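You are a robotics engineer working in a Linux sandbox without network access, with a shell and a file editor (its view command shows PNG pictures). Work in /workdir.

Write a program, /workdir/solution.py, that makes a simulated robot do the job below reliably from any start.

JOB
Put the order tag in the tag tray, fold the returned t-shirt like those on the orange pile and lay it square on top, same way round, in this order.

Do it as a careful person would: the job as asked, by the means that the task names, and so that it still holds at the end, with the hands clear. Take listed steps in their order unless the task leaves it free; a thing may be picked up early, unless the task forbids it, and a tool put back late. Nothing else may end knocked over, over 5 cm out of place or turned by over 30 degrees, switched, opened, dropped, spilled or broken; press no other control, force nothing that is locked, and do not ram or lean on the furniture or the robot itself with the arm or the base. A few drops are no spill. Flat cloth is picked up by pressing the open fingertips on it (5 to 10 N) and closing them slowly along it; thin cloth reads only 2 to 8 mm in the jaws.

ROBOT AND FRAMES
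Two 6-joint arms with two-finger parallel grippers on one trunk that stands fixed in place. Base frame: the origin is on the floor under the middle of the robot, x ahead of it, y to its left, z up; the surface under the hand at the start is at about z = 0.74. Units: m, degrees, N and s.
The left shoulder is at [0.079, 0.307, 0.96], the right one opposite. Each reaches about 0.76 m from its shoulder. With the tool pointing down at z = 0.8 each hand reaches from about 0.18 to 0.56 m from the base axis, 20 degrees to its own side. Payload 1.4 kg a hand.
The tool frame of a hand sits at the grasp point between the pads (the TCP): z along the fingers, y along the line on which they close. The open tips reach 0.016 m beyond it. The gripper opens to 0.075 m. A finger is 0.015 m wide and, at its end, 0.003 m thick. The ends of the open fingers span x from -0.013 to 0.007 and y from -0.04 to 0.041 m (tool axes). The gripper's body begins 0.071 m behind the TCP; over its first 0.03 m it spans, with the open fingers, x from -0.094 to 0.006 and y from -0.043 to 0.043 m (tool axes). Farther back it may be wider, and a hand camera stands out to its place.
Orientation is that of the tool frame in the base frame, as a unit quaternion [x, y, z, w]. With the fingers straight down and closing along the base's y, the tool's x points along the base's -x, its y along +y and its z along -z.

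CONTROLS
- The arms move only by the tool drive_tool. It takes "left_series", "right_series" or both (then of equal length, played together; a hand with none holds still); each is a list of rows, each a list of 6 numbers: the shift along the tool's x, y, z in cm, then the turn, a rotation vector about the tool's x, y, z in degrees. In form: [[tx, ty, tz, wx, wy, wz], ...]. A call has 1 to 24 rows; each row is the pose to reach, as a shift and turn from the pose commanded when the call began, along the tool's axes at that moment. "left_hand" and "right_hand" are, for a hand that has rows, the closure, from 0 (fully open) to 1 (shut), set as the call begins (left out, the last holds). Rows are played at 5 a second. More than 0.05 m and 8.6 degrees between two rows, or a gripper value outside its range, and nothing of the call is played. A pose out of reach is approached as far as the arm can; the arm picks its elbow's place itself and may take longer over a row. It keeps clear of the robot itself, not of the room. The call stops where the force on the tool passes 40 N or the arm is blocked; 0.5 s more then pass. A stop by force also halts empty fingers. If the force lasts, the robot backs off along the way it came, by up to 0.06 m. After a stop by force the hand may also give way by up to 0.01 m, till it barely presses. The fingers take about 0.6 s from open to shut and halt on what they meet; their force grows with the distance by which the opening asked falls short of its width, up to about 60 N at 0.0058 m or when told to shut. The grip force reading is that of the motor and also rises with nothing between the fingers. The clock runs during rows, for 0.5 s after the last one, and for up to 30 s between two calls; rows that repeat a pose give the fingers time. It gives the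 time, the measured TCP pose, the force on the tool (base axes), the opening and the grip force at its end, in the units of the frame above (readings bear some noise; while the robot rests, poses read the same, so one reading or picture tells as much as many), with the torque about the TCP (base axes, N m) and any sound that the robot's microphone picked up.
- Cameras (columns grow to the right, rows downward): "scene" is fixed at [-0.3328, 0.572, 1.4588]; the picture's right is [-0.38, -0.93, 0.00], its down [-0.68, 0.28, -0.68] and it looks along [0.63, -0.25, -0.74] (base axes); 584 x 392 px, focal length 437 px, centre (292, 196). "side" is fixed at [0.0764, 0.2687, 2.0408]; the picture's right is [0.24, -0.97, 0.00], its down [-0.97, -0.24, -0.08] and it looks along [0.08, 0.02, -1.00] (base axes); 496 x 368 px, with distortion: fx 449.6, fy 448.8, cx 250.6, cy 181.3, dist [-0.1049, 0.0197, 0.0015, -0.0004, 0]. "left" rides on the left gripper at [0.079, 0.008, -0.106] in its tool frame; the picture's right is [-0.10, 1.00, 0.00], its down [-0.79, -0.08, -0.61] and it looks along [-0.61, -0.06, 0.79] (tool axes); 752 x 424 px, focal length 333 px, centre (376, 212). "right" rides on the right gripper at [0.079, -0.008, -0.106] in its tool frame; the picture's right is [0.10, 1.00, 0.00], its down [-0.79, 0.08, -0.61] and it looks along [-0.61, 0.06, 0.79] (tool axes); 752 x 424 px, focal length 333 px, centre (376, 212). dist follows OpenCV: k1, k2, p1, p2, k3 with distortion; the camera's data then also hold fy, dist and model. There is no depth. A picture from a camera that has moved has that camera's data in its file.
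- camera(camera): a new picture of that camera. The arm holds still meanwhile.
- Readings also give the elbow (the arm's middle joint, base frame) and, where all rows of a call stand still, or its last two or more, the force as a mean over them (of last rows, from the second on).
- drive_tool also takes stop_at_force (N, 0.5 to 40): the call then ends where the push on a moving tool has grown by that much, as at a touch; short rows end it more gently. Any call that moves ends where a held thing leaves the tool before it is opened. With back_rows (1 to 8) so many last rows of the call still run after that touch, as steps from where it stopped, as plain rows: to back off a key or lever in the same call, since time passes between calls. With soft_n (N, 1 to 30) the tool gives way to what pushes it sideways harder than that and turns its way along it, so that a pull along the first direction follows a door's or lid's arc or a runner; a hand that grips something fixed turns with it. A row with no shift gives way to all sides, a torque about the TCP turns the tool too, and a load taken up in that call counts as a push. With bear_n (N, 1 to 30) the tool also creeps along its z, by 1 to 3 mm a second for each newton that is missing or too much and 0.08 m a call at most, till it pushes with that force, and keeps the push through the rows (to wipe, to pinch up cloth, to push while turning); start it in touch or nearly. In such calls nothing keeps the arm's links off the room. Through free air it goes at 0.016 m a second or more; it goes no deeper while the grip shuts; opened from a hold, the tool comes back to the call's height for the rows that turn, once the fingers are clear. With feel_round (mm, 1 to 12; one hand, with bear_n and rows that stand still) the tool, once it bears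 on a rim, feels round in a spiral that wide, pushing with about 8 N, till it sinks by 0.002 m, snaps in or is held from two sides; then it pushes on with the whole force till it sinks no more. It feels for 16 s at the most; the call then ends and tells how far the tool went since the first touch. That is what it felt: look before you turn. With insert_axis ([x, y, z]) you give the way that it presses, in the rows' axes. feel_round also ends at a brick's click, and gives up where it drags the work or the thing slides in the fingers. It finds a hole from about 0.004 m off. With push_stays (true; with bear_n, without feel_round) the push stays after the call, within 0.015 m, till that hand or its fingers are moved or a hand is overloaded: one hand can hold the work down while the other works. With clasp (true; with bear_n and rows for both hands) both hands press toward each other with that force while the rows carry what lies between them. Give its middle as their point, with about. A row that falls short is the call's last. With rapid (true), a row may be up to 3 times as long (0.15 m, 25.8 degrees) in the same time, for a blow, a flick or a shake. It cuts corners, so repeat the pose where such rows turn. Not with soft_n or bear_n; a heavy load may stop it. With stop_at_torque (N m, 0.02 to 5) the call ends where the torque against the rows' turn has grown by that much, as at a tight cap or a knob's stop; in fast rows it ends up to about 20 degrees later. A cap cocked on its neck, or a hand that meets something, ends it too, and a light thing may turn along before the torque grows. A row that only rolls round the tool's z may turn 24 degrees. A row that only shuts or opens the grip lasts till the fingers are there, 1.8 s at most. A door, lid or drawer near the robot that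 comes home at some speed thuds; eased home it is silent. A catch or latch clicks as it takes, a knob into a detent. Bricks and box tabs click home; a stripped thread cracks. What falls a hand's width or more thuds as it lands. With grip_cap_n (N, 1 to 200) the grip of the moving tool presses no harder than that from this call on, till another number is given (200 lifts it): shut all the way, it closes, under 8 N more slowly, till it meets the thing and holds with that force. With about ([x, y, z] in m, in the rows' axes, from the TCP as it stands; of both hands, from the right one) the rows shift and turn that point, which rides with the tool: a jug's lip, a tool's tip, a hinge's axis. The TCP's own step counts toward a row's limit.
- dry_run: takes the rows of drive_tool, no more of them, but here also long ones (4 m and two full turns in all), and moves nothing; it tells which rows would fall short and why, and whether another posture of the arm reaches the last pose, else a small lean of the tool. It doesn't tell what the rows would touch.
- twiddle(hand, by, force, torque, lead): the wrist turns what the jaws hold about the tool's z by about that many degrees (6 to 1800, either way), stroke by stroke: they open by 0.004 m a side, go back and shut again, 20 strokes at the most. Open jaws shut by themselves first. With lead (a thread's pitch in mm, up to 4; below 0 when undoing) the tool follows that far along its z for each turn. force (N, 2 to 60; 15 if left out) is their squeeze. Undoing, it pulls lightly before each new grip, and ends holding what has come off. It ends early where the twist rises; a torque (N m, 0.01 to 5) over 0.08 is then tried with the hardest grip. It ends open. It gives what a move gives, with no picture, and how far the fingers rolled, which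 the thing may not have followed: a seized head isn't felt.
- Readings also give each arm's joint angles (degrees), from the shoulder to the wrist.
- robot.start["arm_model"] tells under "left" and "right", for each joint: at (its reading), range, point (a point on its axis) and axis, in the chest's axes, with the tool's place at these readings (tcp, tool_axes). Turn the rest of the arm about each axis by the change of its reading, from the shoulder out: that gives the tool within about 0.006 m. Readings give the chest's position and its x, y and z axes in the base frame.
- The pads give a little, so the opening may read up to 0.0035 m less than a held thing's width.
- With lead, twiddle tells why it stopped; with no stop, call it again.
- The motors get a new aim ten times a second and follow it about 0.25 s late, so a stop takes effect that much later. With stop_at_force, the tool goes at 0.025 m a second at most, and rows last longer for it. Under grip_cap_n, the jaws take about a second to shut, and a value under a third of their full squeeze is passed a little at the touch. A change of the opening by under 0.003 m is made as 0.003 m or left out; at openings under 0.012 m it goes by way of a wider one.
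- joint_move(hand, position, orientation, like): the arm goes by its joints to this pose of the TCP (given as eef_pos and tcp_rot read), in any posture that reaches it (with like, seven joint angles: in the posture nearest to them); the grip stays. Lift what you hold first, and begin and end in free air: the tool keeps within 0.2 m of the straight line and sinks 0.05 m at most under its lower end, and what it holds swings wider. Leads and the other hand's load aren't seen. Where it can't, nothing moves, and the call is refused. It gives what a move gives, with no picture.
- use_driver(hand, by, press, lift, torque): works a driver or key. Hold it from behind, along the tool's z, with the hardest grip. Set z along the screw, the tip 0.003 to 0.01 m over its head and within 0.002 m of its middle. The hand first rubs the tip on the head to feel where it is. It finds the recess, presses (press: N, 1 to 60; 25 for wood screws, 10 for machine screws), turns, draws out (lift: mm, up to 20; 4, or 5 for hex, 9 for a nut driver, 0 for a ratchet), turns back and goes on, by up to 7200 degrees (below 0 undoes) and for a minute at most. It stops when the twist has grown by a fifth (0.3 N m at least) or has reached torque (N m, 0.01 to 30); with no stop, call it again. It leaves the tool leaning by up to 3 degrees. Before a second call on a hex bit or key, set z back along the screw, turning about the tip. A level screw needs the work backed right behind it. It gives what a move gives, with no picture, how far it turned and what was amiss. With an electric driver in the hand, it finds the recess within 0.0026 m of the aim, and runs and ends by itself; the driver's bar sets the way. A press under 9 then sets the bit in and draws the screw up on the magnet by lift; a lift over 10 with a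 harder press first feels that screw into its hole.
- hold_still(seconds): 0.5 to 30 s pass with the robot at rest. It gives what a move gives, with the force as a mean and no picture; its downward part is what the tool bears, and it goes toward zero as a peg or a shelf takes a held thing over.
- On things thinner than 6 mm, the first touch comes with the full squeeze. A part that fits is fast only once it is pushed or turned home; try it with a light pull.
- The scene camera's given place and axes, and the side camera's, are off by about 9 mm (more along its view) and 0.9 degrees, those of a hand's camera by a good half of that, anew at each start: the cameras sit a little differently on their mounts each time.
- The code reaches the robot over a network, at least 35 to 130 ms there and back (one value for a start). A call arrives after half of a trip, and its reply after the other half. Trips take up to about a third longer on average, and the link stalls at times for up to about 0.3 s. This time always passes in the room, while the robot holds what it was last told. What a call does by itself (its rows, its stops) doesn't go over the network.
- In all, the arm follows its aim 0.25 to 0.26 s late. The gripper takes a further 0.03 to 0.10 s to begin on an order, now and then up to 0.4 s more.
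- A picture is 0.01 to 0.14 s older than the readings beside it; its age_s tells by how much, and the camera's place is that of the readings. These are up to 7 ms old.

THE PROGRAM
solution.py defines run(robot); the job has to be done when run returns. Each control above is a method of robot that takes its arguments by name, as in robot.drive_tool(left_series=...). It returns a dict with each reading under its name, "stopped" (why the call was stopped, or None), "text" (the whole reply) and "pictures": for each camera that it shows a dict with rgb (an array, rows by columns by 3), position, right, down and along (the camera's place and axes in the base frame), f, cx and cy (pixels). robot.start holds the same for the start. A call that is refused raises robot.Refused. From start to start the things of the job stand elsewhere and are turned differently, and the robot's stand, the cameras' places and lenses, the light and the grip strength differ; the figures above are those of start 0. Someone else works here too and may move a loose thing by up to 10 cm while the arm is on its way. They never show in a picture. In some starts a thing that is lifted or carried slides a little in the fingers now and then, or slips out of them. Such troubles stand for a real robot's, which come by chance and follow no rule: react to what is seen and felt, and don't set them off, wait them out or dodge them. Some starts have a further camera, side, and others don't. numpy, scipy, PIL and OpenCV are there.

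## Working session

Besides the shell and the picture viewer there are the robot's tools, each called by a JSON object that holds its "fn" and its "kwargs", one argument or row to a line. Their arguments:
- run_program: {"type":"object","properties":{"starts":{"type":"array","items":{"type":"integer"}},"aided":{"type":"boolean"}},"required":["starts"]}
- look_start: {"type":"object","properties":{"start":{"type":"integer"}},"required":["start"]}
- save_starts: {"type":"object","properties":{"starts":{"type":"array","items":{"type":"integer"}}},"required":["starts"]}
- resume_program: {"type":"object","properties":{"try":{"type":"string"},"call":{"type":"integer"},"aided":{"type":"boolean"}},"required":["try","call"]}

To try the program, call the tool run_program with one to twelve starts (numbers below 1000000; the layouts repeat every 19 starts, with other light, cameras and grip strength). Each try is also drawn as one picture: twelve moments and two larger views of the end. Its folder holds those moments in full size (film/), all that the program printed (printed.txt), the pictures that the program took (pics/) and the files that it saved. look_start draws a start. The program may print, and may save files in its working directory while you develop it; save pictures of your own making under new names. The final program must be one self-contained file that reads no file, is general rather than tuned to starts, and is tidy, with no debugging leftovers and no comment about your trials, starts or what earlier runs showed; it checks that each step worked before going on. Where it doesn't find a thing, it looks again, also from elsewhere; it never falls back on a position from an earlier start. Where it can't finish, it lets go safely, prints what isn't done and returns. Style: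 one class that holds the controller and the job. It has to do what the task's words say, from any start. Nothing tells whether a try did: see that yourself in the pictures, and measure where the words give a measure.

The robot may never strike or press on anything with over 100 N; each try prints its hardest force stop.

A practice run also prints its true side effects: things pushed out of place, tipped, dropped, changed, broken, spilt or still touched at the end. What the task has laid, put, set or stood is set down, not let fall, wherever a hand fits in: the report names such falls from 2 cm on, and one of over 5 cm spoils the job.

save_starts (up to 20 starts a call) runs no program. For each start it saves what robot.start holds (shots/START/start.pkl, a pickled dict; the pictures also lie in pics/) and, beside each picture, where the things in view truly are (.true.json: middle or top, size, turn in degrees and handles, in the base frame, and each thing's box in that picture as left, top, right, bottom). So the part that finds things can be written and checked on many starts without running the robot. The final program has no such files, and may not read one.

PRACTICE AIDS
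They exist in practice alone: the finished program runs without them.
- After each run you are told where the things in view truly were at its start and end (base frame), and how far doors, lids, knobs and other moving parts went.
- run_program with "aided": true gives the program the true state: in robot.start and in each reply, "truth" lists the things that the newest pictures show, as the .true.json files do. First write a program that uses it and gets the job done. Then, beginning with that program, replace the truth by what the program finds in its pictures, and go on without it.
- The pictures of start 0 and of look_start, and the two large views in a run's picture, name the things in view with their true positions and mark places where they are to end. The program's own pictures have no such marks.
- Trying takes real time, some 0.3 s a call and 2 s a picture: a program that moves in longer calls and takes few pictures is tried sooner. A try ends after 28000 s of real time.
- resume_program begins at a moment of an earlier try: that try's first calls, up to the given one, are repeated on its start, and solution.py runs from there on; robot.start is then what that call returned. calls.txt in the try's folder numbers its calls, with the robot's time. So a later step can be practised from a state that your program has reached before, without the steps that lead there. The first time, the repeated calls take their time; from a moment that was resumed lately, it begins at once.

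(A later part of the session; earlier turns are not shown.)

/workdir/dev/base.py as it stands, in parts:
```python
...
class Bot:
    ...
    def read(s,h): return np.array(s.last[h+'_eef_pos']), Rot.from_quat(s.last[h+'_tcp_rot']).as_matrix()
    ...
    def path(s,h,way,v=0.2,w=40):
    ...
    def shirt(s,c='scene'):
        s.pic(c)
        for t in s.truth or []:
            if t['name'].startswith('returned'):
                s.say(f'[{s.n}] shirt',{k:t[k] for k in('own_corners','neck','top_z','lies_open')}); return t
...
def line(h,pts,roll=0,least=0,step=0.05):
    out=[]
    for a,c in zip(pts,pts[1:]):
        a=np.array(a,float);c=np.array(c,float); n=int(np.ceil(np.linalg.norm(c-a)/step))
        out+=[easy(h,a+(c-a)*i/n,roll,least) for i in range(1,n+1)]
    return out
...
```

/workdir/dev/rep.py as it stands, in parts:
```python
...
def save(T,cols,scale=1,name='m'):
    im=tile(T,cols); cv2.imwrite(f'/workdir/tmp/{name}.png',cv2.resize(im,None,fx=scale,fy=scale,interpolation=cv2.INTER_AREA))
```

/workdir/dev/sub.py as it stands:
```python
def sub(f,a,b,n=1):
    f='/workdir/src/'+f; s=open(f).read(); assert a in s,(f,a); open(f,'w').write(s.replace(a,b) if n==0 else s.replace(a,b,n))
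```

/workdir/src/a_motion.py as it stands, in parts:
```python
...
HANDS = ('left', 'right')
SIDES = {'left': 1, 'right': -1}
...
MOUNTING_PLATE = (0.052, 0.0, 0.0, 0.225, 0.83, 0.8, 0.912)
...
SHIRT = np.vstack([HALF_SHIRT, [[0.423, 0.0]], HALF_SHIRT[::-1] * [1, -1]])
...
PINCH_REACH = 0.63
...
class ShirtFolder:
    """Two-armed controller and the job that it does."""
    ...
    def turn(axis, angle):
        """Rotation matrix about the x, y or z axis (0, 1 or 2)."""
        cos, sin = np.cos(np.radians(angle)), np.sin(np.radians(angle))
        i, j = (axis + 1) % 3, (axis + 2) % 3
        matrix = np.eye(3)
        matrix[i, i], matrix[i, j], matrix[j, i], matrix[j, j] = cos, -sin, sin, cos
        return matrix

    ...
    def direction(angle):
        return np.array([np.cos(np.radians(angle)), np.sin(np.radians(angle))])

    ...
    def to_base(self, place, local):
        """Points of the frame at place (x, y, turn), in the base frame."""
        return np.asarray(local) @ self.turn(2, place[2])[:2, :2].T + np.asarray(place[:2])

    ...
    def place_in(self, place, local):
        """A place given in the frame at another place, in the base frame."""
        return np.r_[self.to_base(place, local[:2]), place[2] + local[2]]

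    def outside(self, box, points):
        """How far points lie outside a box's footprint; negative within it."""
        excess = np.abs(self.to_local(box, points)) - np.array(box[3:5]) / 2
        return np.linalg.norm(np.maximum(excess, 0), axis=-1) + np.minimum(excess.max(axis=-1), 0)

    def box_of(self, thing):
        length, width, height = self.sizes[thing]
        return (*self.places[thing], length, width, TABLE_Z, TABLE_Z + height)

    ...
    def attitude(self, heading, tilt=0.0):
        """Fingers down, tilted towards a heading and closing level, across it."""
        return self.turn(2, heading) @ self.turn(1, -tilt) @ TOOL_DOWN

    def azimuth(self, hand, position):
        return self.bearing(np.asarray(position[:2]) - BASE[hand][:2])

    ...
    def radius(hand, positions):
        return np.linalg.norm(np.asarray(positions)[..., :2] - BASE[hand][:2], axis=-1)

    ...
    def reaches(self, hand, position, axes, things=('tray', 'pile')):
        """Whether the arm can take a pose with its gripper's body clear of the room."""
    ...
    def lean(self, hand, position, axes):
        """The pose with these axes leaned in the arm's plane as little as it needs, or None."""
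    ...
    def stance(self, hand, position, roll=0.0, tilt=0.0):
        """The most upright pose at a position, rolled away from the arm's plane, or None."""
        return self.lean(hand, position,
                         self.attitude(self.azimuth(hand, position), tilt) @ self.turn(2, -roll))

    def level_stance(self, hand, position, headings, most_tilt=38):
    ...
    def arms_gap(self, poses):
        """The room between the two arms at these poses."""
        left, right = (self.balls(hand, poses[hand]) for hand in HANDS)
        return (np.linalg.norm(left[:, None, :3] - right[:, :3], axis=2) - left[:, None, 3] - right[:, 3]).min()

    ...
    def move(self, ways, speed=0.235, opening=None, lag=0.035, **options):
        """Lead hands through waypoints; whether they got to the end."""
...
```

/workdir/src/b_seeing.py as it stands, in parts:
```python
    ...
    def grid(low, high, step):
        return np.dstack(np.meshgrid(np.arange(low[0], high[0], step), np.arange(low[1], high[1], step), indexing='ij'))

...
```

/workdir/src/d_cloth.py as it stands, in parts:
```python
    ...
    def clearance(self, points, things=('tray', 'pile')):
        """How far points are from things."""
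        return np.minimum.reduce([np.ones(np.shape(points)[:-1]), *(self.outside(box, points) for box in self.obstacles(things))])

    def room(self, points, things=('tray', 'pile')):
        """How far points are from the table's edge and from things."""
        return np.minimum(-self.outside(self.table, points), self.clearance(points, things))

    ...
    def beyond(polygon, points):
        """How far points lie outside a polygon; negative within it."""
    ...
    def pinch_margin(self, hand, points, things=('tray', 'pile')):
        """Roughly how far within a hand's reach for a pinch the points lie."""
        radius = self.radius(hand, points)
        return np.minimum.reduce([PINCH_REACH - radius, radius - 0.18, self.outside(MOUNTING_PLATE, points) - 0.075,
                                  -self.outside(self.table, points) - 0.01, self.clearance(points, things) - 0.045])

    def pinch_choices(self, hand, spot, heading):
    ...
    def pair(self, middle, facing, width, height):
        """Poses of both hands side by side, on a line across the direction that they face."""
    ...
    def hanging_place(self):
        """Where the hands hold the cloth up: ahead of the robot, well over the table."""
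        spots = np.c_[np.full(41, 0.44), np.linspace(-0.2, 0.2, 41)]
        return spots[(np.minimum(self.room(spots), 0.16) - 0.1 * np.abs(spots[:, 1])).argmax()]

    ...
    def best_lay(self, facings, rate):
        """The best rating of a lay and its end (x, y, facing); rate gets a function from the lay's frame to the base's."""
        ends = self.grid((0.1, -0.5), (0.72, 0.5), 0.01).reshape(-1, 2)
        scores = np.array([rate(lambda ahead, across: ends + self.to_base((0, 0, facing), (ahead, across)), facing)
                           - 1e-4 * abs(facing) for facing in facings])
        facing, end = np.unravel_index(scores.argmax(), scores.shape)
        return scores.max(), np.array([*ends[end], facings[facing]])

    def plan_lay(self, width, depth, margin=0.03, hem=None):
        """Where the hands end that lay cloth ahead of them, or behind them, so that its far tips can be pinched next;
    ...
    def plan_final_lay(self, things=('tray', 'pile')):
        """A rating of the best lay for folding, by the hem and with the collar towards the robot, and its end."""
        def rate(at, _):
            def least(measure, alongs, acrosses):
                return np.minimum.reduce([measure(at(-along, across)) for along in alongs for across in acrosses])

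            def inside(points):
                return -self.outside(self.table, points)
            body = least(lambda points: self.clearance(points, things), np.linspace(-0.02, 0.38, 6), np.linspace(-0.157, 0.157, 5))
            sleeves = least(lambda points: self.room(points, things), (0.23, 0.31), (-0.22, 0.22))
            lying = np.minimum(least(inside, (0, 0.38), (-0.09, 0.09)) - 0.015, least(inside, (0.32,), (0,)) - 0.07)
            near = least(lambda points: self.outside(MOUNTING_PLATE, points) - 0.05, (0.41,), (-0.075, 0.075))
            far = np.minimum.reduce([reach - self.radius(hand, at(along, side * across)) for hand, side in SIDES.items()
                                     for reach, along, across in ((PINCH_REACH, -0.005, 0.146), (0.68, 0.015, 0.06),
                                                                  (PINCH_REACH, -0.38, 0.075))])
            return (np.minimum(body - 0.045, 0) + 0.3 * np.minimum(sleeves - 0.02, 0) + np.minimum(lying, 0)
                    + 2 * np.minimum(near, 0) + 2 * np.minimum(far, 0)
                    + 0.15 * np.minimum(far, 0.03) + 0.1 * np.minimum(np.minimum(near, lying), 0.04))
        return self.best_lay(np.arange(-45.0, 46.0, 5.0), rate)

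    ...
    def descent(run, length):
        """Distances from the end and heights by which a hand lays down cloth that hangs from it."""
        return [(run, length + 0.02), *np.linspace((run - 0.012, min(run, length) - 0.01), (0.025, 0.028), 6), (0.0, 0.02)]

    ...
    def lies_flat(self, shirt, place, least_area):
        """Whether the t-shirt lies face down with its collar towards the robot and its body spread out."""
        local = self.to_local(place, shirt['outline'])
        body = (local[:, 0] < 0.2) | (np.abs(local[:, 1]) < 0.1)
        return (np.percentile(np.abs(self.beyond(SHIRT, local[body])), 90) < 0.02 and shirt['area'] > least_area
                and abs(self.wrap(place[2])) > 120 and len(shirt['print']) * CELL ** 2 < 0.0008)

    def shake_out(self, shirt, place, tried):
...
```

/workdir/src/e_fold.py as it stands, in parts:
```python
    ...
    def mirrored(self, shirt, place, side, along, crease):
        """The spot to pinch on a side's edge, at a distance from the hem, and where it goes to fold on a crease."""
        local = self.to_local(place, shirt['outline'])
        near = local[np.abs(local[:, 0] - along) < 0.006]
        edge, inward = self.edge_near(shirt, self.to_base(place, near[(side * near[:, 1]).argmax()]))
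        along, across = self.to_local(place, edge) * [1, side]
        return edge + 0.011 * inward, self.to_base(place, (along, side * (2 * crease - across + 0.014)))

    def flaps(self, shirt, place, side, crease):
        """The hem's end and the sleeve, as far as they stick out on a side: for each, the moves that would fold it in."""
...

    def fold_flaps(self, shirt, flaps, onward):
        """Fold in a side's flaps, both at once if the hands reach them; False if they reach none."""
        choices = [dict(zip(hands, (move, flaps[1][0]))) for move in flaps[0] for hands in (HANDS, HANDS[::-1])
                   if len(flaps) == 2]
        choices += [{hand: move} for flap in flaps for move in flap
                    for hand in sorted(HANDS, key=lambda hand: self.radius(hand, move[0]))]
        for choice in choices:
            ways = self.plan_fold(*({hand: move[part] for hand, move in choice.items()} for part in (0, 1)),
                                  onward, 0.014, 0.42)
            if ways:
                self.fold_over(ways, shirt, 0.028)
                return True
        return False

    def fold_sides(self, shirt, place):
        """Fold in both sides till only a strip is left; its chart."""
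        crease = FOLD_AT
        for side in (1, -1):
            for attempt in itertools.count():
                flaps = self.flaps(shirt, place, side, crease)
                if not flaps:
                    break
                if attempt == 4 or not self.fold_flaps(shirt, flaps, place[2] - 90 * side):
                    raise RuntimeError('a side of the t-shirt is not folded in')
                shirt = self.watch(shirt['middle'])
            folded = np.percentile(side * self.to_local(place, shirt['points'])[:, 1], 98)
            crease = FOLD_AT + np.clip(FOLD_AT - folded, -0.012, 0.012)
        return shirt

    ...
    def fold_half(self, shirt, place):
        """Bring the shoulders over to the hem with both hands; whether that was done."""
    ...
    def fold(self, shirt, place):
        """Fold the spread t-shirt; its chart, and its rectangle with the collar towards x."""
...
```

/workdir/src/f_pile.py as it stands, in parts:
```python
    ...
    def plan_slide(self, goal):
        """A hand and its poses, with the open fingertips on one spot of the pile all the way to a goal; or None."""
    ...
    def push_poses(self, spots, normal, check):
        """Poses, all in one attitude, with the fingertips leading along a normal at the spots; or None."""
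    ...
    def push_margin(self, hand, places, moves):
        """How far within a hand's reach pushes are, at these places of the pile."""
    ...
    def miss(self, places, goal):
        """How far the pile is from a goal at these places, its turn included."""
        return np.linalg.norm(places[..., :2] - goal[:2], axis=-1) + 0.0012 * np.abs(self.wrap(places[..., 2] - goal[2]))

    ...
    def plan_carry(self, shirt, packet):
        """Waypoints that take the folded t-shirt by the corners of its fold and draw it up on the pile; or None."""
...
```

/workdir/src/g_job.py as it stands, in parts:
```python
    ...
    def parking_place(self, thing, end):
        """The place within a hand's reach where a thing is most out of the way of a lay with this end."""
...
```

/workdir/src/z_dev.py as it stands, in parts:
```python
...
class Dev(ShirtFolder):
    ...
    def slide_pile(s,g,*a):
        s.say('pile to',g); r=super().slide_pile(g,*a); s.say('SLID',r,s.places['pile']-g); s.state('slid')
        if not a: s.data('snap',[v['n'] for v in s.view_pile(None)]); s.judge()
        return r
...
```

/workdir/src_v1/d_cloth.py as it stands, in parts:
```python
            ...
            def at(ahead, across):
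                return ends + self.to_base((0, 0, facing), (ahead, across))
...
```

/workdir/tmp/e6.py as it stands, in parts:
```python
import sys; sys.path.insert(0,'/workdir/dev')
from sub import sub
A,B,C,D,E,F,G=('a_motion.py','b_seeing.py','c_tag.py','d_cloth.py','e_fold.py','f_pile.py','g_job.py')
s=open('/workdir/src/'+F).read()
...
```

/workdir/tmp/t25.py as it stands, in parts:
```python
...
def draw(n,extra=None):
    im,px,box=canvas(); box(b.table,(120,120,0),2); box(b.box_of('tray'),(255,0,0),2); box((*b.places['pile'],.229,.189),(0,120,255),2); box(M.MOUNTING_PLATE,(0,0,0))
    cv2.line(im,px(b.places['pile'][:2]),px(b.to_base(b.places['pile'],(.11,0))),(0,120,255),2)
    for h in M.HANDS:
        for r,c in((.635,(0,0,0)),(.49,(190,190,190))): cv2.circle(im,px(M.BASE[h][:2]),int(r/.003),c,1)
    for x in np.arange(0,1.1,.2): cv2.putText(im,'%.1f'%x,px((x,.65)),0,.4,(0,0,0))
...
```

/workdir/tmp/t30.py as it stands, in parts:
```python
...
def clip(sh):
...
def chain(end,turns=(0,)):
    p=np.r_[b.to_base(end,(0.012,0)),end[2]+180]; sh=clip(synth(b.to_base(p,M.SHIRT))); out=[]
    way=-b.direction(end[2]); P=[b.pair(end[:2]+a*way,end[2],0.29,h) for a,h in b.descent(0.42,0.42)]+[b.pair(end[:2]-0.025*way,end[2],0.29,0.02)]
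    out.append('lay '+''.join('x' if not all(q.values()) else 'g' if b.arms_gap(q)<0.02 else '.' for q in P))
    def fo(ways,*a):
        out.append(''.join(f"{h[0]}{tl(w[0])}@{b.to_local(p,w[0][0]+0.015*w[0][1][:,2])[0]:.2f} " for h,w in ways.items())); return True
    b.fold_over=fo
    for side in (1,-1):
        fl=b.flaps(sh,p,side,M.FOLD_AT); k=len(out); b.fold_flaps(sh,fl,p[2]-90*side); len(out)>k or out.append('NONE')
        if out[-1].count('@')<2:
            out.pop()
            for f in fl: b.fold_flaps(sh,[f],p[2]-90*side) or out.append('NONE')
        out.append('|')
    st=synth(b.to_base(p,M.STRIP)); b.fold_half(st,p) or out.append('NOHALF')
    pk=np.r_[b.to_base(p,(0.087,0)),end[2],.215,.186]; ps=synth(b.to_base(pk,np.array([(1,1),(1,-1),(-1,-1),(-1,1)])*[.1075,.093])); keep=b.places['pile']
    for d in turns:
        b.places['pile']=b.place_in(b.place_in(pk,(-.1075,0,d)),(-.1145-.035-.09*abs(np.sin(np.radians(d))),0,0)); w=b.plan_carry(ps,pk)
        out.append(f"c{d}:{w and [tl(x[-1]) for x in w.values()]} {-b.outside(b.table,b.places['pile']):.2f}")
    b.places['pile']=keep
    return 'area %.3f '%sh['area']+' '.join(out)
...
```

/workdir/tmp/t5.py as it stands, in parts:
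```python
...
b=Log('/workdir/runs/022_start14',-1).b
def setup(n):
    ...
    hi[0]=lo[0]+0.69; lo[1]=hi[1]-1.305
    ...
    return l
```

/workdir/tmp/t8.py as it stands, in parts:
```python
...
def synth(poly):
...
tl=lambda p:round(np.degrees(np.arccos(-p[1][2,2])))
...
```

```bash
cd /workdir && cat > tmp/e7.py <<'EOF'
import sys; sys.path.insert(0,'/workdir/dev')
from sub import sub
A,B,C,D,E,F,G=('a_motion.py','b_seeing.py','c_tag.py','d_cloth.py','e_fold.py','f_pile.py','g_job.py')
s=open('/workdir/src/'+D).read()
a=s.index('            body = least('); b=s.index('        return self.best_lay(np.arange(-45.0, 46.0, 5.0), rate)')
s=s[:a]+'''
            def within(reach, along, across):
                return np.minimum(*(reach - self.radius(hand, at(-along, side * across)) for hand, side in SIDES.items()))

            def clear(points):
                return self.clearance(points, things)
            body = least(clear, np.linspace(-0.02, 0.38, 6), np.linspace(-0.157, 0.157, 5)) - 0.045
            sleeves = (0.23, 0.31), (-0.22, 0.22)
            lying = np.minimum(least(inside, (0, 0.38), (-0.09, 0.09)) - 0.015, least(inside, (0.32,), (0,)) - 0.07)
            near = least(lambda points: self.outside(MOUNTING_PLATE, points) - 0.05, (0.41,), (-0.075, 0.075))
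            # The hands have to reach the hem's ends, the end of the half fold, and the pile before the fold.
            far = np.minimum(within(PINCH_REACH, 0.005, 0.146), within(0.68, -0.015, 0.06))
            needs = np.minimum(far + 0.025, 0) + np.minimum(within(0.575, 0.445, 0.08), 0) + np.minimum(near, 0)
            return (2 * needs + np.minimum(body, 0) + np.minimum(lying, 0) + 0.15 * np.minimum(far, 0.03)
                    + 0.3 * np.minimum(least(clear, *sleeves) - 0.02, 0) + 0.15 * np.minimum(least(inside, *sleeves) - 0.02, 0)
                    + 0.1 * np.minimum(np.minimum(near, lying), 0.04))
'''+s[b:]
s=s.replace("                return -self.outside(self.table, points)\n\n\n","                return -self.outside(self.table, points)\n\n")
open('/workdir/src/'+D,'w').write(s)
EOF
python tmp/e7.py && ./mk.sh src/x11.py && cat > tmp/t31.py <<'EOF'
import sys; sys.path.insert(0,'/workdir/tmp')
from t8 import *
for n in range(19):
    l=setup(n); t=l['tr']['returned t-shirt']; r=b.plan_final_lay([]); q=b.plan_final_lay(['pile'])
    print(n,'%.4f'%r[0],r[1],'%.4f'%q[0],q[1],'tray',b.places['tray'],'->',b.parking_place('tray',r[1] if r[0]>q[0]+.02 else q[1]), 'heap',t['centre'][:2],t.get('size'), b.parking_place('pile',r[1]) if r[0]>q[0]+.02 else '')
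EOF
cd dev; OMP_NUM_THREADS=1 python ../tmp/t31.py
```

```text
0 -0.0014 [  0.64   0.14 -25.  ] -0.0894 [  0.62   0.15 -25.  ] tray [  0.163   0.573 -45.   ] -> [  0.163   0.573 -45.   ] heap [0.397, 0.339] None [ 0.46  0.64 21.  ]
1 -0.0077 [ 0.64 -0.14 25.  ] -0.0077 [ 0.64 -0.14 25.  ] tray [  0.6    -0.139 154.   ] -> [  0.46  -0.66 154.  ] heap [0.317, -0.415] None 
2 0.0063 [0.65 0.   0.  ] 0.0063 [0.65 0.   0.  ] tray [  0.426   0.266 -46.   ] -> [  0.42   0.44 -46.  ] heap [0.374, -0.103] None 
3 0.0009 [0.67 0.   0.  ] 0.0009 [0.67 0.   0.  ] tray [  0.57   0.19 -90.  ] -> [  0.54   0.42 -90.  ] heap [0.52, -0.23] None 
4 0.0063 [0.65 0.   0.  ] 0.0063 [0.65 0.   0.  ] tray [  0.52   0.24 -90.  ] -> [  0.52   0.44 -90.  ] heap [0.519, -0.112] None 
5 0.0063 [0.65 0.   0.  ] 0.0063 [0.65 0.   0.  ] tray [ 0.406  0.225 -5.   ] -> [ 0.4   0.36 -5.  ] heap [0.447, -0.23] None 
6 -0.0135 [ 0.64 -0.14 25.  ] -0.0135 [ 0.64 -0.14 25.  ] tray [ 0.611 -0.144 47.   ] -> [ 0.4  -0.72 47.  ] heap [0.305, -0.424] None 
7 -0.0041 [  0.64   0.14 -25.  ] -0.0940 [  0.62   0.15 -25.  ] tray [  0.163   0.573 -45.   ] -> [  0.163   0.573 -45.   ] heap [0.438, 0.234] None [ 0.44  0.68 77.  ]
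8 0.0063 [0.65 0.   0.  ] 0.0045 [ 0.64  0.04 -5.  ] tray [   0.456    0.311 -175.   ] -> [   0.5     0.48 -175.  ] heap [0.469, 0.04] None 
9 0.0023 [0.66 0.   0.  ] 0.0023 [0.66 0.   0.  ] tray [  0.57   0.24 -90.  ] -> [  0.56   0.42 -90.  ] heap [0.564, -0.151] None 
10 0.0061 [0.65 0.   0.  ] 0.0056 [0.64 0.02 0.  ] tray [  0.52   0.34 -90.  ] -> [  0.52   0.46 -90.  ] heap [0.501, 0.033] None 
11 0.0063 [0.65 0.   0.  ] 0.0063 [0.65 0.   0.  ] tray [  0.52   0.14 -90.  ] -> [  0.52   0.44 -90.  ] heap [0.444, -0.234] None 
12 0.0063 [0.65 0.   0.  ] 0.0063 [0.65 0.   0.  ] tray [  0.52   0.24 -90.  ] -> [  0.52   0.4  -90.  ] heap [0.477, -0.071] None 
13 0.0063 [0.65 0.   0.  ] 0.0063 [0.65 0.   0.  ] tray [  0.52   0.24 -90.  ] -> [  0.52   0.42 -90.  ] heap [0.403, -0.171] None 
14 0.0063 [0.65 0.   0.  ] 0.0063 [0.65 0.   0.  ] tray [  0.52   0.24 -90.  ] -> [  0.52   0.42 -90.  ] heap [0.52, -0.15] None 
15 0.0063 [0.65 0.   0.  ] 0.0063 [0.65 0.   0.  ] tray [  0.47   0.19 -90.  ] -> [  0.46   0.38 -90.  ] heap [0.434, -0.149] None 
16 0.0063 [0.65 0.   0.  ] 0.0063 [0.65 0.   0.  ] tray [  0.52   0.24 -90.  ] -> [  0.52   0.44 -90.  ] heap [0.528, -0.106] None 
17 0.0063 [0.65 0.   0.  ] 0.0063 [0.65 0.   0.  ] tray [  0.399   0.319 -87.   ] -> [  0.4    0.44 -87.  ] heap [0.462, -0.024] None 
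18 0.0045 [0.65 0.   0.  ] 0.0045 [0.65 0.   0.  ] tray [   0.514    0.204 -177.   ] -> [   0.52    0.4  -177.  ] heap [0.466, -0.232] None 
```

```bash
cd /workdir && cat > tmp/t32.py <<'EOF'
import sys; sys.path.insert(0,'/workdir/tmp')
from t30 import *
n=int(sys.argv[1]); setup(n); b.places['tray']=np.array([.46,-.66,0]); R=np.random.default_rng(1)
for e in eval(sys.argv[2]):
    e=np.array(e,float); res=[]; hf=[]; t=time.time(); R=np.random.default_rng(1)
    for k in range(10):
        end=b.place_in(e,R.normal(0,1,3)*[.01,.012,3]); p=np.r_[b.to_base(end,(0.012,0)),end[2]+180]; b.places['pile']=np.array([.1,-.8,0])
        b.fold_over=lambda *a:True; hf.append(int(bool(b.fold_half(synth(b.to_base(p,M.STRIP)),p))))
        pk=np.r_[b.to_base(p,(0.087,0)),end[2],.215,.186]; ps=synth(b.to_base(pk,np.array([(1,1),(1,-1),(-1,-1),(-1,1)])*[.1075,.093]))
        b.places['pile']=b.place_in(pk,np.array((-.257,0,0))+R.normal(0,1,3)*[.008,.008,5]); w=b.plan_carry(ps,pk); res.append(w and max(tl(x[-1]) for x in w.values()))
    print(e,'half',sum(hf),'carry',res,round(time.time()-t),flush=True)
EOF
cd dev; export OMP_NUM_THREADS=1; (python ../tmp/t32.py 1 "[(.64,-.14,25),(.65,-.11,25),(.645,-.09,30)]" > ../tmp/o1.txt 2>&1 &  python ../tmp/t32.py 1 "[(.66,-.11,20),(.655,-.08,25),(.65,0,0)]" > ../tmp/o2.txt 2>&1; wait); cat ../tmp/o1.txt ../tmp/o2.txt
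```

```text
[ 0.64 -0.14 25.  ] half 10 carry [None, None, 38, None, None, 26, 42, 38, 38, 40] 26
[ 0.65 -0.11 25.  ] half 10 carry [29, 30, 28, 36, None, 36, 33, 30, 24, 28] 19
[ 0.645 -0.09  30.   ] half 10 carry [36, 31, 26, 38, 41, 24, 30, 27, 28, 36] 18
[ 0.66 -0.11 20.  ] half 10 carry [28, 28, 25, 28, 32, 36, 25, 24, 29, 26] 21
[ 0.655 -0.08  25.   ] half 10 carry [28, 23, 28, 26, 33, 36, 22, 25, 28, 28] 21
[0.65 0.   0.  ] half 0 carry [20, 23, 26, 26, 26, 28, 20, 24, 18, 20] 17
```

```bash
cd /workdir && cat > tmp/e8.py <<'EOF'
import sys; sys.path.insert(0,'/workdir/dev')
from sub import sub
A,B,C,D,E,F,G=('a_motion.py','b_seeing.py','c_tag.py','d_cloth.py','e_fold.py','f_pile.py','g_job.py')
sub(D,"within(0.575, 0.445, 0.08)","within(0.545, 0.445, 0.08)")
sub(D,'''        body = (local[:, 0] < 0.2) | (np.abs(local[:, 1]) < 0.1)
''','''        body = (local[:, 0] < 0.2) | (np.abs(local[:, 1]) < 0.1)
        pattern = self.grid((0, -0.24), (0.44, 0.24), 0.01)
        on_table = np.mean(self.outside(self.table, self.to_base(place, pattern[self.beyond(SHIRT, pattern) < 0])) < 0)
''')
sub(D,"and shirt['area'] > least_area\n","and shirt['area'] > least_area * on_table\n")
EOF
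python tmp/e8.py && ./mk.sh src/x11.py && cat > tmp/t33.py <<'EOF'
import sys; sys.path.insert(0,'/workdir/tmp')
from t25 import *
T=[]
for n in (1,6,0,7):
    l=setup(n); r=b.plan_final_lay([]); q=b.plan_final_lay(['pile']); cr=r[0]>q[0]+.02
    b.places['tray']=b.parking_place('tray',r[1] if cr else q[1])
    if cr: b.places['pile']=b.parking_place('pile',r[1])
    im,px,box=draw(n); end=b.plan_final_lay()[1]; print(n,end,b.hanging_place(),b.places)
    cv2.polylines(im,[px(b.to_base(np.r_[end[:2],end[2]+180],M.SHIRT))],True,(0,180,0),1)
    for (w,d,m,h),col in zip(((.42,.33,.03,None),(.3,.25,.12,None),(.35,.34,.03,'left'),(.35,-.34,.03,'right'),(.35,.34,.03,'right'),(.35,-.34,.03,'left')),((0,0,255),(255,0,255),(200,200,0),(100,100,100),(0,200,200),(255,150,150))):
        e=b.plan_lay(w,d,m,h); way=np.sign(d)*b.direction(e[2]); P=[b.pair(e[:2]+a*way,e[2],w,hh) for a,hh in b.descent(abs(d),abs(d))]
        print('  ',w,d,h,e,[round(b.arms_gap(q),2) if all(q.values()) else None for q in P])
        cv2.polylines(im,[px(b.to_base(e,[(0,w/2),(0,-w/2),(d,-.15),(d,.15)]))],True,col,1)
    T.append(im)
save(T,2,1.4)
EOF
cd dev; OMP_NUM_THREADS=1 python ../tmp/t33.py
```

```text
1 [ 0.66 -0.14 20.  ] [ 0.44 -0.16] {'tray': array([  0.46,  -0.66, 154.  ]), 'pile': array([  0.177,  -0.623, -12.   ])}
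   0.42 0.33 None [ 0.35 -0.38 37.5 ] [np.float64(0.22), np.float64(0.21), np.float64(0.2), np.float64(0.16), np.float64(0.11), np.float64(0.09), None, None]
   0.3 0.25 None [ 0.34 -0.42 45.  ] [np.float64(0.13), np.float64(0.12), np.float64(0.08), np.float64(0.06), np.float64(0.05), None, None, None]
   0.35 0.34 left [ 0.37 -0.32 30.  ] [np.float64(0.21), np.float64(0.21), np.float64(0.21), np.float64(0.2), np.float64(0.17), np.float64(0.13), np.float64(0.13), None]
   0.35 -0.34 right [ 0.63 -0.14 -7.5 ] [np.float64(0.21), np.float64(0.2), np.float64(0.19), np.float64(0.2), np.float64(0.2), np.float64(0.21), np.float64(0.22), np.float64(0.22)]
   0.35 0.34 right [  0.32  -0.12 -22.5 ] [np.float64(0.25), np.float64(0.25), np.float64(0.23), np.float64(0.22), np.float64(0.21), np.float64(0.19), np.float64(0.19), np.float64(0.18)]
   0.35 -0.34 left [ 0.62 -0.19 30.  ] [np.float64(0.07), np.float64(0.08), np.float64(0.11), np.float64(0.13), np.float64(0.16), np.float64(0.19), np.float64(0.19), np.float64(0.19)]
6 [ 0.66 -0.14 20.  ] [ 0.44 -0.2 ] {'tray': array([ 0.44, -0.68, 47.  ]), 'pile': array([  0.092,  -0.699, -58.   ])}
   0.42 0.33 None [ 0.4  -0.43 60.  ] [np.float64(0.13), np.float64(0.13), np.float64(0.09), np.float64(0.04), np.float64(0.01), None, None, None]
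   0.3 0.25 None [ 0.41 -0.4  52.5 ] [np.float64(0.1), np.float64(0.11), np.float64(0.1), np.float64(0.07), np.float64(0.05), np.float64(0.05), np.float64(0.04), None]
   0.35 0.34 left [ 0.38 -0.38 37.5 ] [np.float64(0.18), np.float64(0.19), np.float64(0.18), np.float64(0.17), np.float64(0.12), np.float64(0.09), None, None]
   0.35 -0.34 right [ 0.63 -0.14 -7.5 ] [np.float64(0.21), np.float64(0.2), np.float64(0.19), np.float64(0.2), np.float64(0.2), np.float64(0.21), np.float64(0.22), np.float64(0.22)]
   0.35 0.34 right [  0.33  -0.13 -22.5 ] [None, np.float64(0.25), np.float64(0.23), np.float64(0.22), np.float64(0.21), np.float64(0.2), np.float64(0.19), np.float64(0.18)]
   0.35 -0.34 left [ 0.6  -0.25 30.  ] [np.float64(0.04), np.float64(0.05), np.float64(0.08), np.float64(0.1), np.float64(0.13), np.float64(0.17), np.float64(0.2), np.float64(0.2)]
0 [  0.66   0.14 -20.  ] [0.44 0.1 ] {'tray': array([  0.163,   0.573, -45.   ]), 'pile': array([ 0.46,  0.64, 21.  ])}
   0.42 0.33 None [  0.35   0.34 -37.5 ] [np.float64(0.23), np.float64(0.23), np.float64(0.21), np.float64(0.17), np.float64(0.13), np.float64(0.1), None, None]
   0.3 0.25 None [  0.35   0.34 -30.  ] [np.float64(0.17), np.float64(0.17), np.float64(0.17), np.float64(0.14), np.float64(0.11), np.float64(0.12), np.float64(0.13), None]
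   0.35 0.34 left [ 0.34  0.1  15.  ] [np.float64(0.25), np.float64(0.24), np.float64(0.23), np.float64(0.22), np.float64(0.2), np.float64(0.19), np.float64(0.19), np.float64(0.19)]
   0.35 -0.34 right [  0.62   0.11 -30.  ] [np.float64(0.11), np.float64(0.12), np.float64(0.13), np.float64(0.15), np.float64(0.18), np.float64(0.18), np.float64(0.18), np.float64(0.18)]
   0.35 0.34 right [  0.37   0.25 -30.  ] [np.float64(0.22), np.float64(0.21), np.float64(0.2), np.float64(0.19), np.float64(0.18), np.float64(0.15), np.float64(0.15), np.float64(0.16)]
   0.35 -0.34 left [0.63 0.14 7.5 ] [np.float64(0.21), np.float64(0.2), np.float64(0.2), np.float64(0.2), np.float64(0.2), np.float64(0.21), np.float64(0.22), np.float64(0.22)]
7 [  0.66   0.14 -20.  ] [0.44 0.12] {'tray': array([  0.163,   0.573, -45.   ]), 'pile': array([ 0.44,  0.68, 77.  ])}
   0.42 0.33 None [  0.33   0.35 -30.  ] [np.float64(0.25), np.float64(0.24), np.float64(0.22), np.float64(0.19), np.float64(0.15), np.float64(0.12), None, None]
   0.3 0.25 None [  0.32   0.4  -37.5 ] [np.float64(0.15), np.float64(0.15), np.float64(0.11), np.float64(0.08), np.float64(0.07), None, None, None]
   0.35 0.34 left [ 0.35  0.1  15.  ] [np.float64(0.25), np.float64(0.24), np.float64(0.23), np.float64(0.22), np.float64(0.21), np.float64(0.19), np.float64(0.19), np.float64(0.19)]
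   0.35 -0.34 right [  0.62   0.14 -30.  ] [np.float64(0.1), np.float64(0.11), np.float64(0.12), np.float64(0.14), np.float64(0.18), np.float64(0.19), np.float64(0.19), np.float64(0.19)]
   0.35 0.34 right [  0.37   0.28 -30.  ] [np.float64(0.21), np.float64(0.22), np.float64(0.2), np.float64(0.19), np.float64(0.18), np.float64(0.14), np.float64(0.14), np.float64(0.14)]
   0.35 -0.34 left [0.63 0.14 7.5 ] [np.float64(0.21), np.float64(0.2), np.float64(0.2), np.float64(0.2), np.float64(0.2), np.float64(0.21), np.float64(0.22), np.float64(0.22)]
```

View /workdir/tmp/m.png

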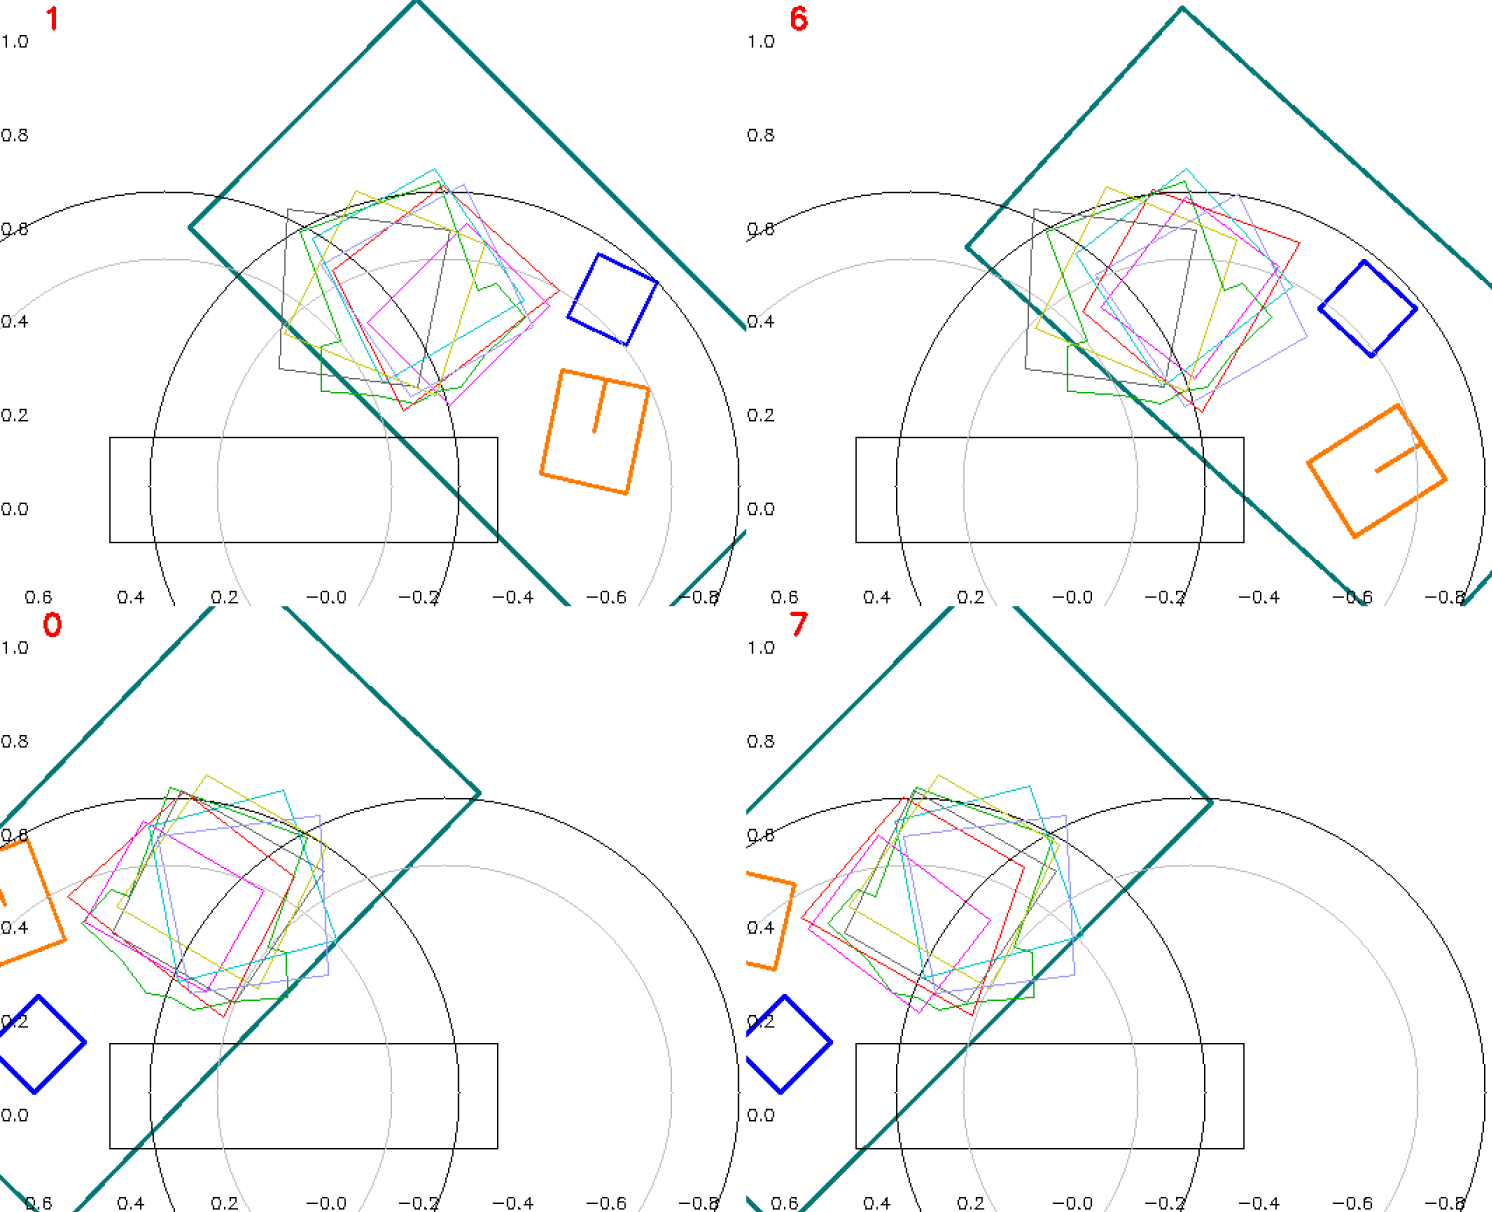

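```bash
cd /workdir && cat > tmp/e9.py <<'EOF'
import sys; sys.path.insert(0,'/workdir/dev')
from sub import sub
A,B,C,D,E,F,G=('a_motion.py','b_seeing.py','c_tag.py','d_cloth.py','e_fold.py','f_pile.py','g_job.py')
sub(A,'''        return self.lean(hand, position,
                         self.attitude(self.azimuth(hand, position), tilt) @ self.turn(2, -roll))
''','''        axes = self.attitude(self.azimuth(hand, position), tilt) @ self.turn(2, -roll)
        return next(filter(None, (self.lean(hand, position, self.turn(1, back) @ axes) for back in (0, 12, 24, 36))), None)
''')
sub(D,'''        return np.minimum.reduce([PINCH_REACH - radius, radius - 0.18, self.outside(MOUNTING_PLATE, points) - 0.075,
''','''        return np.minimum.reduce([PINCH_REACH - radius, radius - 0.18,
                                  self.outside(MOUNTING_PLATE, points) - 0.075 - 0.35 * np.maximum(radius - 0.45, 0),
''')
sub(E,'''        return edge + 0.011 * inward, self.to_base(place, (along, side * (2 * crease - across + 0.014)))
''','''        inset = 0.011 + np.clip(0.012 - self.room(edge, ()), 0, 0.014)
        return edge + inset * inward, self.to_base(place, (along, side * (2 * crease - across + inset + 0.003)))
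''')
sub(E,'''    def fold_flaps(self, shirt, flaps, onward):
        """Fold in a side's flaps, both at once if the hands reach them; False if they reach none."""
        choices = [dict(zip(hands, (move, flaps[1][0]))) for move in flaps[0] for hands in (HANDS, HANDS[::-1])
                   if len(flaps) == 2]
''','''    def fold_flaps(self, shirt, flaps, onward, together):
        """Fold in a side's flaps, both at once if that is asked for and the hands reach them; False if they reach none."""
        choices = [dict(zip(hands, (flaps[0][hem], flaps[1][sleeve])))
                   for hem, sleeve in ((0, 0), (1, 0), (0, 1), (1, 1), (2, 0), (1, 2)) for hands in (HANDS, HANDS[::-1])
                   if together and len(flaps) == 2]
        choices = [choice for choice in choices if all(self.radius(hand, move[0]) < 0.66 for hand, move in choice.items())]
''')
sub(E,"if attempt == 4 or not self.fold_flaps(shirt, flaps, place[2] - 90 * side):","if attempt == 5 or not self.fold_flaps(shirt, flaps, place[2] - 90 * side, attempt < 2):")
EOF
python tmp/e9.py && ./mk.sh src/x11.py; sed -i 's/p\[2\]-90\*side)/p[2]-90*side,True)/g' tmp/t30.py tmp/t8.py; sed -i 's/round(b.arms_gap(q),2)/float(round(b.arms_gap(q),2))/' tmp/t33.py; cd dev; export OMP_NUM_THREADS=1; python ../tmp/t33.py | grep -v tray; ls -d ../runs/*_start0 ../runs/*_start7 ../runs/*_start1 ../runs/*_start6 ../shots/0 ../shots/7
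```

```text
   0.42 0.33 None [ 0.35 -0.36 30.  ] [0.24, 0.24, 0.22, 0.21, 0.16, 0.13, 0.14, 0.17]
   0.3 0.25 None [ 0.39 -0.39 45.  ] [0.13, 0.13, 0.12, 0.09, 0.07, 0.06, 0.05, 0.09]
   0.35 0.34 left [ 0.37 -0.32 30.  ] [0.21, 0.21, 0.21, 0.2, 0.17, 0.13, 0.13, 0.16]
   0.35 -0.34 right [ 0.63 -0.14 -7.5 ] [0.21, 0.2, 0.19, 0.2, 0.2, 0.21, 0.22, 0.22]
   0.35 0.34 right [  0.35  -0.12 -15.  ] [0.25, 0.25, 0.23, 0.22, 0.21, 0.2, 0.19, 0.19]
   0.35 -0.34 left [ 0.62 -0.19 30.  ] [0.07, 0.08, 0.11, 0.13, 0.16, 0.19, 0.19, 0.19]
   0.42 0.33 None [ 0.37 -0.38 37.5 ] [0.22, 0.21, 0.2, 0.17, 0.12, 0.1, 0.13, 0.16]
   0.3 0.25 None [ 0.41 -0.4  52.5 ] [0.1, 0.11, 0.1, 0.07, 0.05, 0.05, 0.04, 0.06]
   0.35 0.34 left [ 0.38 -0.38 37.5 ] [0.18, 0.19, 0.18, 0.17, 0.12, 0.09, 0.11, 0.1]
   0.35 -0.34 right [ 0.63 -0.14 -7.5 ] [0.21, 0.2, 0.19, 0.2, 0.2, 0.21, 0.22, 0.22]
   0.35 0.34 right [  0.38  -0.1  -15.  ] [None, 0.25, 0.23, 0.22, 0.21, 0.2, 0.19, 0.19]
   0.35 -0.34 left [ 0.6  -0.25 30.  ] [0.04, 0.05, 0.08, 0.1, 0.13, 0.17, 0.2, 0.2]
   0.42 0.33 None [  0.34   0.32 -30.  ] [0.26, 0.26, 0.23, 0.22, 0.17, 0.14, 0.15, 0.18]
   0.3 0.25 None [  0.35   0.34 -30.  ] [0.17, 0.17, 0.17, 0.14, 0.11, 0.12, 0.13, 0.16]
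   0.35 0.34 left [ 0.35  0.09 15.  ] [0.25, 0.24, 0.23, 0.22, 0.2, 0.19, 0.19, 0.19]
   0.35 -0.34 right [  0.62   0.11 -30.  ] [0.11, 0.12, 0.13, 0.15, 0.18, 0.18, 0.18, 0.18]
   0.35 0.34 right [  0.37   0.25 -30.  ] [0.22, 0.21, 0.2, 0.19, 0.18, 0.15, 0.15, 0.16]
   0.35 -0.34 left [0.63 0.14 7.5 ] [0.21, 0.2, 0.2, 0.2, 0.2, 0.21, 0.22, 0.22]
   0.42 0.33 None [  0.34   0.34 -30.  ] [0.25, 0.25, 0.23, 0.21, 0.16, 0.13, 0.17, 0.17]
   0.3 0.25 None [  0.36   0.36 -37.5 ] [0.16, 0.16, 0.14, 0.11, 0.08, 0.08, 0.12, 0.16]
   0.35 0.34 left [ 0.35  0.1  15.  ] [0.25, 0.24, 0.23, 0.22, 0.21, 0.19, 0.19, 0.19]
   0.35 -0.34 right [  0.62   0.14 -30.  ] [0.1, 0.11, 0.12, 0.14, 0.18, 0.19, 0.19, 0.19]
   0.35 0.34 right [  0.37   0.28 -30.  ] [0.21, 0.22, 0.2, 0.19, 0.18, 0.14, 0.14, 0.14]
   0.35 -0.34 left [0.63 0.14 7.5 ] [0.21, 0.2, 0.2, 0.2, 0.2, 0.21, 0.22, 0.22]
../runs/012_start0
../runs/012_start1
../runs/012_start6
../runs/012_start7
../runs/013_start1
../runs/013_start7
../shots/0
../shots/7
```

```bash
cd /workdir && cat > tmp/t34.py <<'EOF'
import sys; sys.path.insert(0,'/workdir/tmp')
from t25 import *
def heap(n):
    L=Log(f'/workdir/runs/012_start{n}'); return [d for d in L.data if d[1]=='shirt'][0][2]['outline']
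T=[]
for n in map(int,sys.argv[2:]):
    t=time.time(); setup(n); b.sizes=dict(M.SIZES); im,px,box=draw(n); home=b.places['pile'].copy(); log=[]; col=[(0,0,255)]
    def plan(g):
        r=M.ShirtFolder.plan_slide(b,g)
        if r: b.last=g.copy()
        return r
    def drag(h,way):
        log.append('D%s%d/%d'%(h[0],100*np.linalg.norm((b.last-b.places['pile'])[:2]),max(map(tl,way)))); cv2.line(im,px(b.places['pile'][:2]),px(b.last[:2]),col[0],2); b.places['pile']=b.last; box((*b.last,.229,.189),col[0])
    def push(move):
        place=b.places['pile']; contact,normal=b.to_base(place,move[:2]),place[2]+move[2]
        stroke,back=b.to_base((0,0,place[2]),move[3:5]),-0.03*b.direction(normal)
        for hand in sorted(M.HANDS,key=lambda h:-b.push_margin(h,place,move)):
            poses=b.push_poses([contact+back,contact,contact+1.1*stroke],normal,lambda p,q,r:b.reaches(hand,*p) and b.reaches(hand,*q) and b.reaches(hand,*r,['tray']))
            if poses and b.lean(hand,poses[0][0]+0.09*M.UP,poses[0][1]):
                b.places['pile']=b.place_in(place,move[5:]); log.append(hand[0]+str(round(100*np.linalg.norm(stroke)))); cv2.circle(im,px(b.places['pile'][:2]),2,col[0],-1); return True
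        log.append('x'); return False
    b.plan_slide=plan; b.drag_pile=drag; b.track_pile=lambda *a:None; b.push_pile=push
    r=b.plan_final_lay([]); q=b.plan_final_lay(['pile']); cr=r[0]>q[0]+.02
    b.places['tray']=b.parking_place('tray',r[1] if cr else q[1]); box(b.box_of('tray'),(255,0,0))
    if cr:
        H=heap(n); cv2.polylines(im,[px(H)],True,(0,120,255),1); col[0]=(255,0,255)
        log.append('park %s |'%b.slide_pile(b.parking_place('pile',r[1]),[(*(H.max(0)+H.min(0))/2,0.,*np.ptp(H,axis=0))])); col[0]=(0,0,255)
    end=b.plan_final_lay()[1]; p=np.r_[b.to_base(end,(0.012,0)),end[2]+180]
    pk=np.r_[b.to_base(p,(0.087,0)),end[2],.215,.186]; box(pk,(0,180,0)); ps=synth(b.to_base(pk,np.array([(1,1),(1,-1),(-1,-1),(-1,1)])*[.1075,.093]))
    g=b.place_in(pk,(-.257,0,0)); ok=b.slide_pile(g,[pk]); box((*b.places['pile'],.229,.189),(0,0,120)); log.append('front %s %.3f'%(ok,b.miss(b.places['pile'],g))); w=b.plan_carry(ps,pk); log.append('carry %s |'%(w and [tl(x[-1]) for x in w.values()]))
    b.sizes['pile']=(.212,.182,.08); col[0]=(0,150,0); ok=b.slide_pile(home); log.append('home %s %.3f'%(ok,b.miss(b.places['pile'],home)))
    print(n,' '.join(log),round(time.time()-t),flush=True); T.append(im)
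save(T,3,1,sys.argv[1])
EOF
cd dev; export OMP_NUM_THREADS=1; (python ../tmp/t34.py m 0 7 1 6 3 9 18 13 15 > ../tmp/o1.txt 2>&1 &  python ../tmp/t34.py m1 2 4 5 8 10 11 12 14 16 17 > ../tmp/o2.txt 2>&1; wait); cat ../tmp/o1.txt ../tmp/o2.txt
```

```text
Traceback (most recent call last):
  File "/workdir/dev/../tmp/t34.py", line 26, in <module>
    H=heap(n); cv2.polylines(im,[px(H)],True,(0,120,255),1); col[0]=(255,0,255)
  File "/workdir/dev/../tmp/t34.py", line 4, in heap
    L=Log(f'/workdir/runs/012_start{n}'); return [d for d in L.data if d[1]=='shirt'][0][2]['outline']
                                                 ~~~~~~~~~~~~~~~~~~~~~~~~~~~~~~~~~~~~^^^
IndexError: list index out of range
2 Dr28/0 r8 r4 r8 front True 0.005 carry [28, 13] | l8 l8 l8 l8 r8 r8 home True 0.003 6
4 Dr26/2 Dr8/0 r8 r8 l2 r8 front True 0.001 carry [16, 20] | l8 l8 l8 r8 r8 r8 r8 r2 home True 0.001 6
5 Dr28/4 Dr8/0 r8 r8 r8 front True 0.005 carry [19, 20] | l8 l8 l8 r8 r8 r8 r8 r4 home True 0.001 6
8 Dr15/0 r4 r8 r8 r8 front True 0.008 carry [17, 28] | l8 l8 l8 l8 r8 x r2 x x x x x r2 l8 home True 0.006 7
10 Dr21/0 r4 r4 r8 r8 front True 0.004 carry [4, 28] | l8 l8 l8 l8 r8 r8 home True 0.001 6
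11 Dr40/10 Dr7/0 r8 r2 r8 front True 0.002 carry [18, 20] | l8 l8 l8 l8 r8 r8 r8 r8 r8 home True 0.002 7
12 Dr26/4 Dr9/0 r8 r4 r8 front True 0.005 carry [28, 13] | l8 l8 l8 l8 r8 r8 r8 r4 home True 0.002 6
14 Dr27/0 r8 r8 r4 front True 0.006 carry [19, 20] | l8 l8 l8 r8 l8 r8 r4 home True 0.001 5
16 Dr34/0 r8 r2 r8 front True 0.002 carry [18, 20] | l8 l8 l8 l8 r8 r8 r8 home True 0.002 5
17 Dr23/0 r8 r4 r8 front True 0.005 carry [28, 13] | l8 l8 l8 r8 x x x x x l2 x x r4 l8 r4 home True 0.002 5
```

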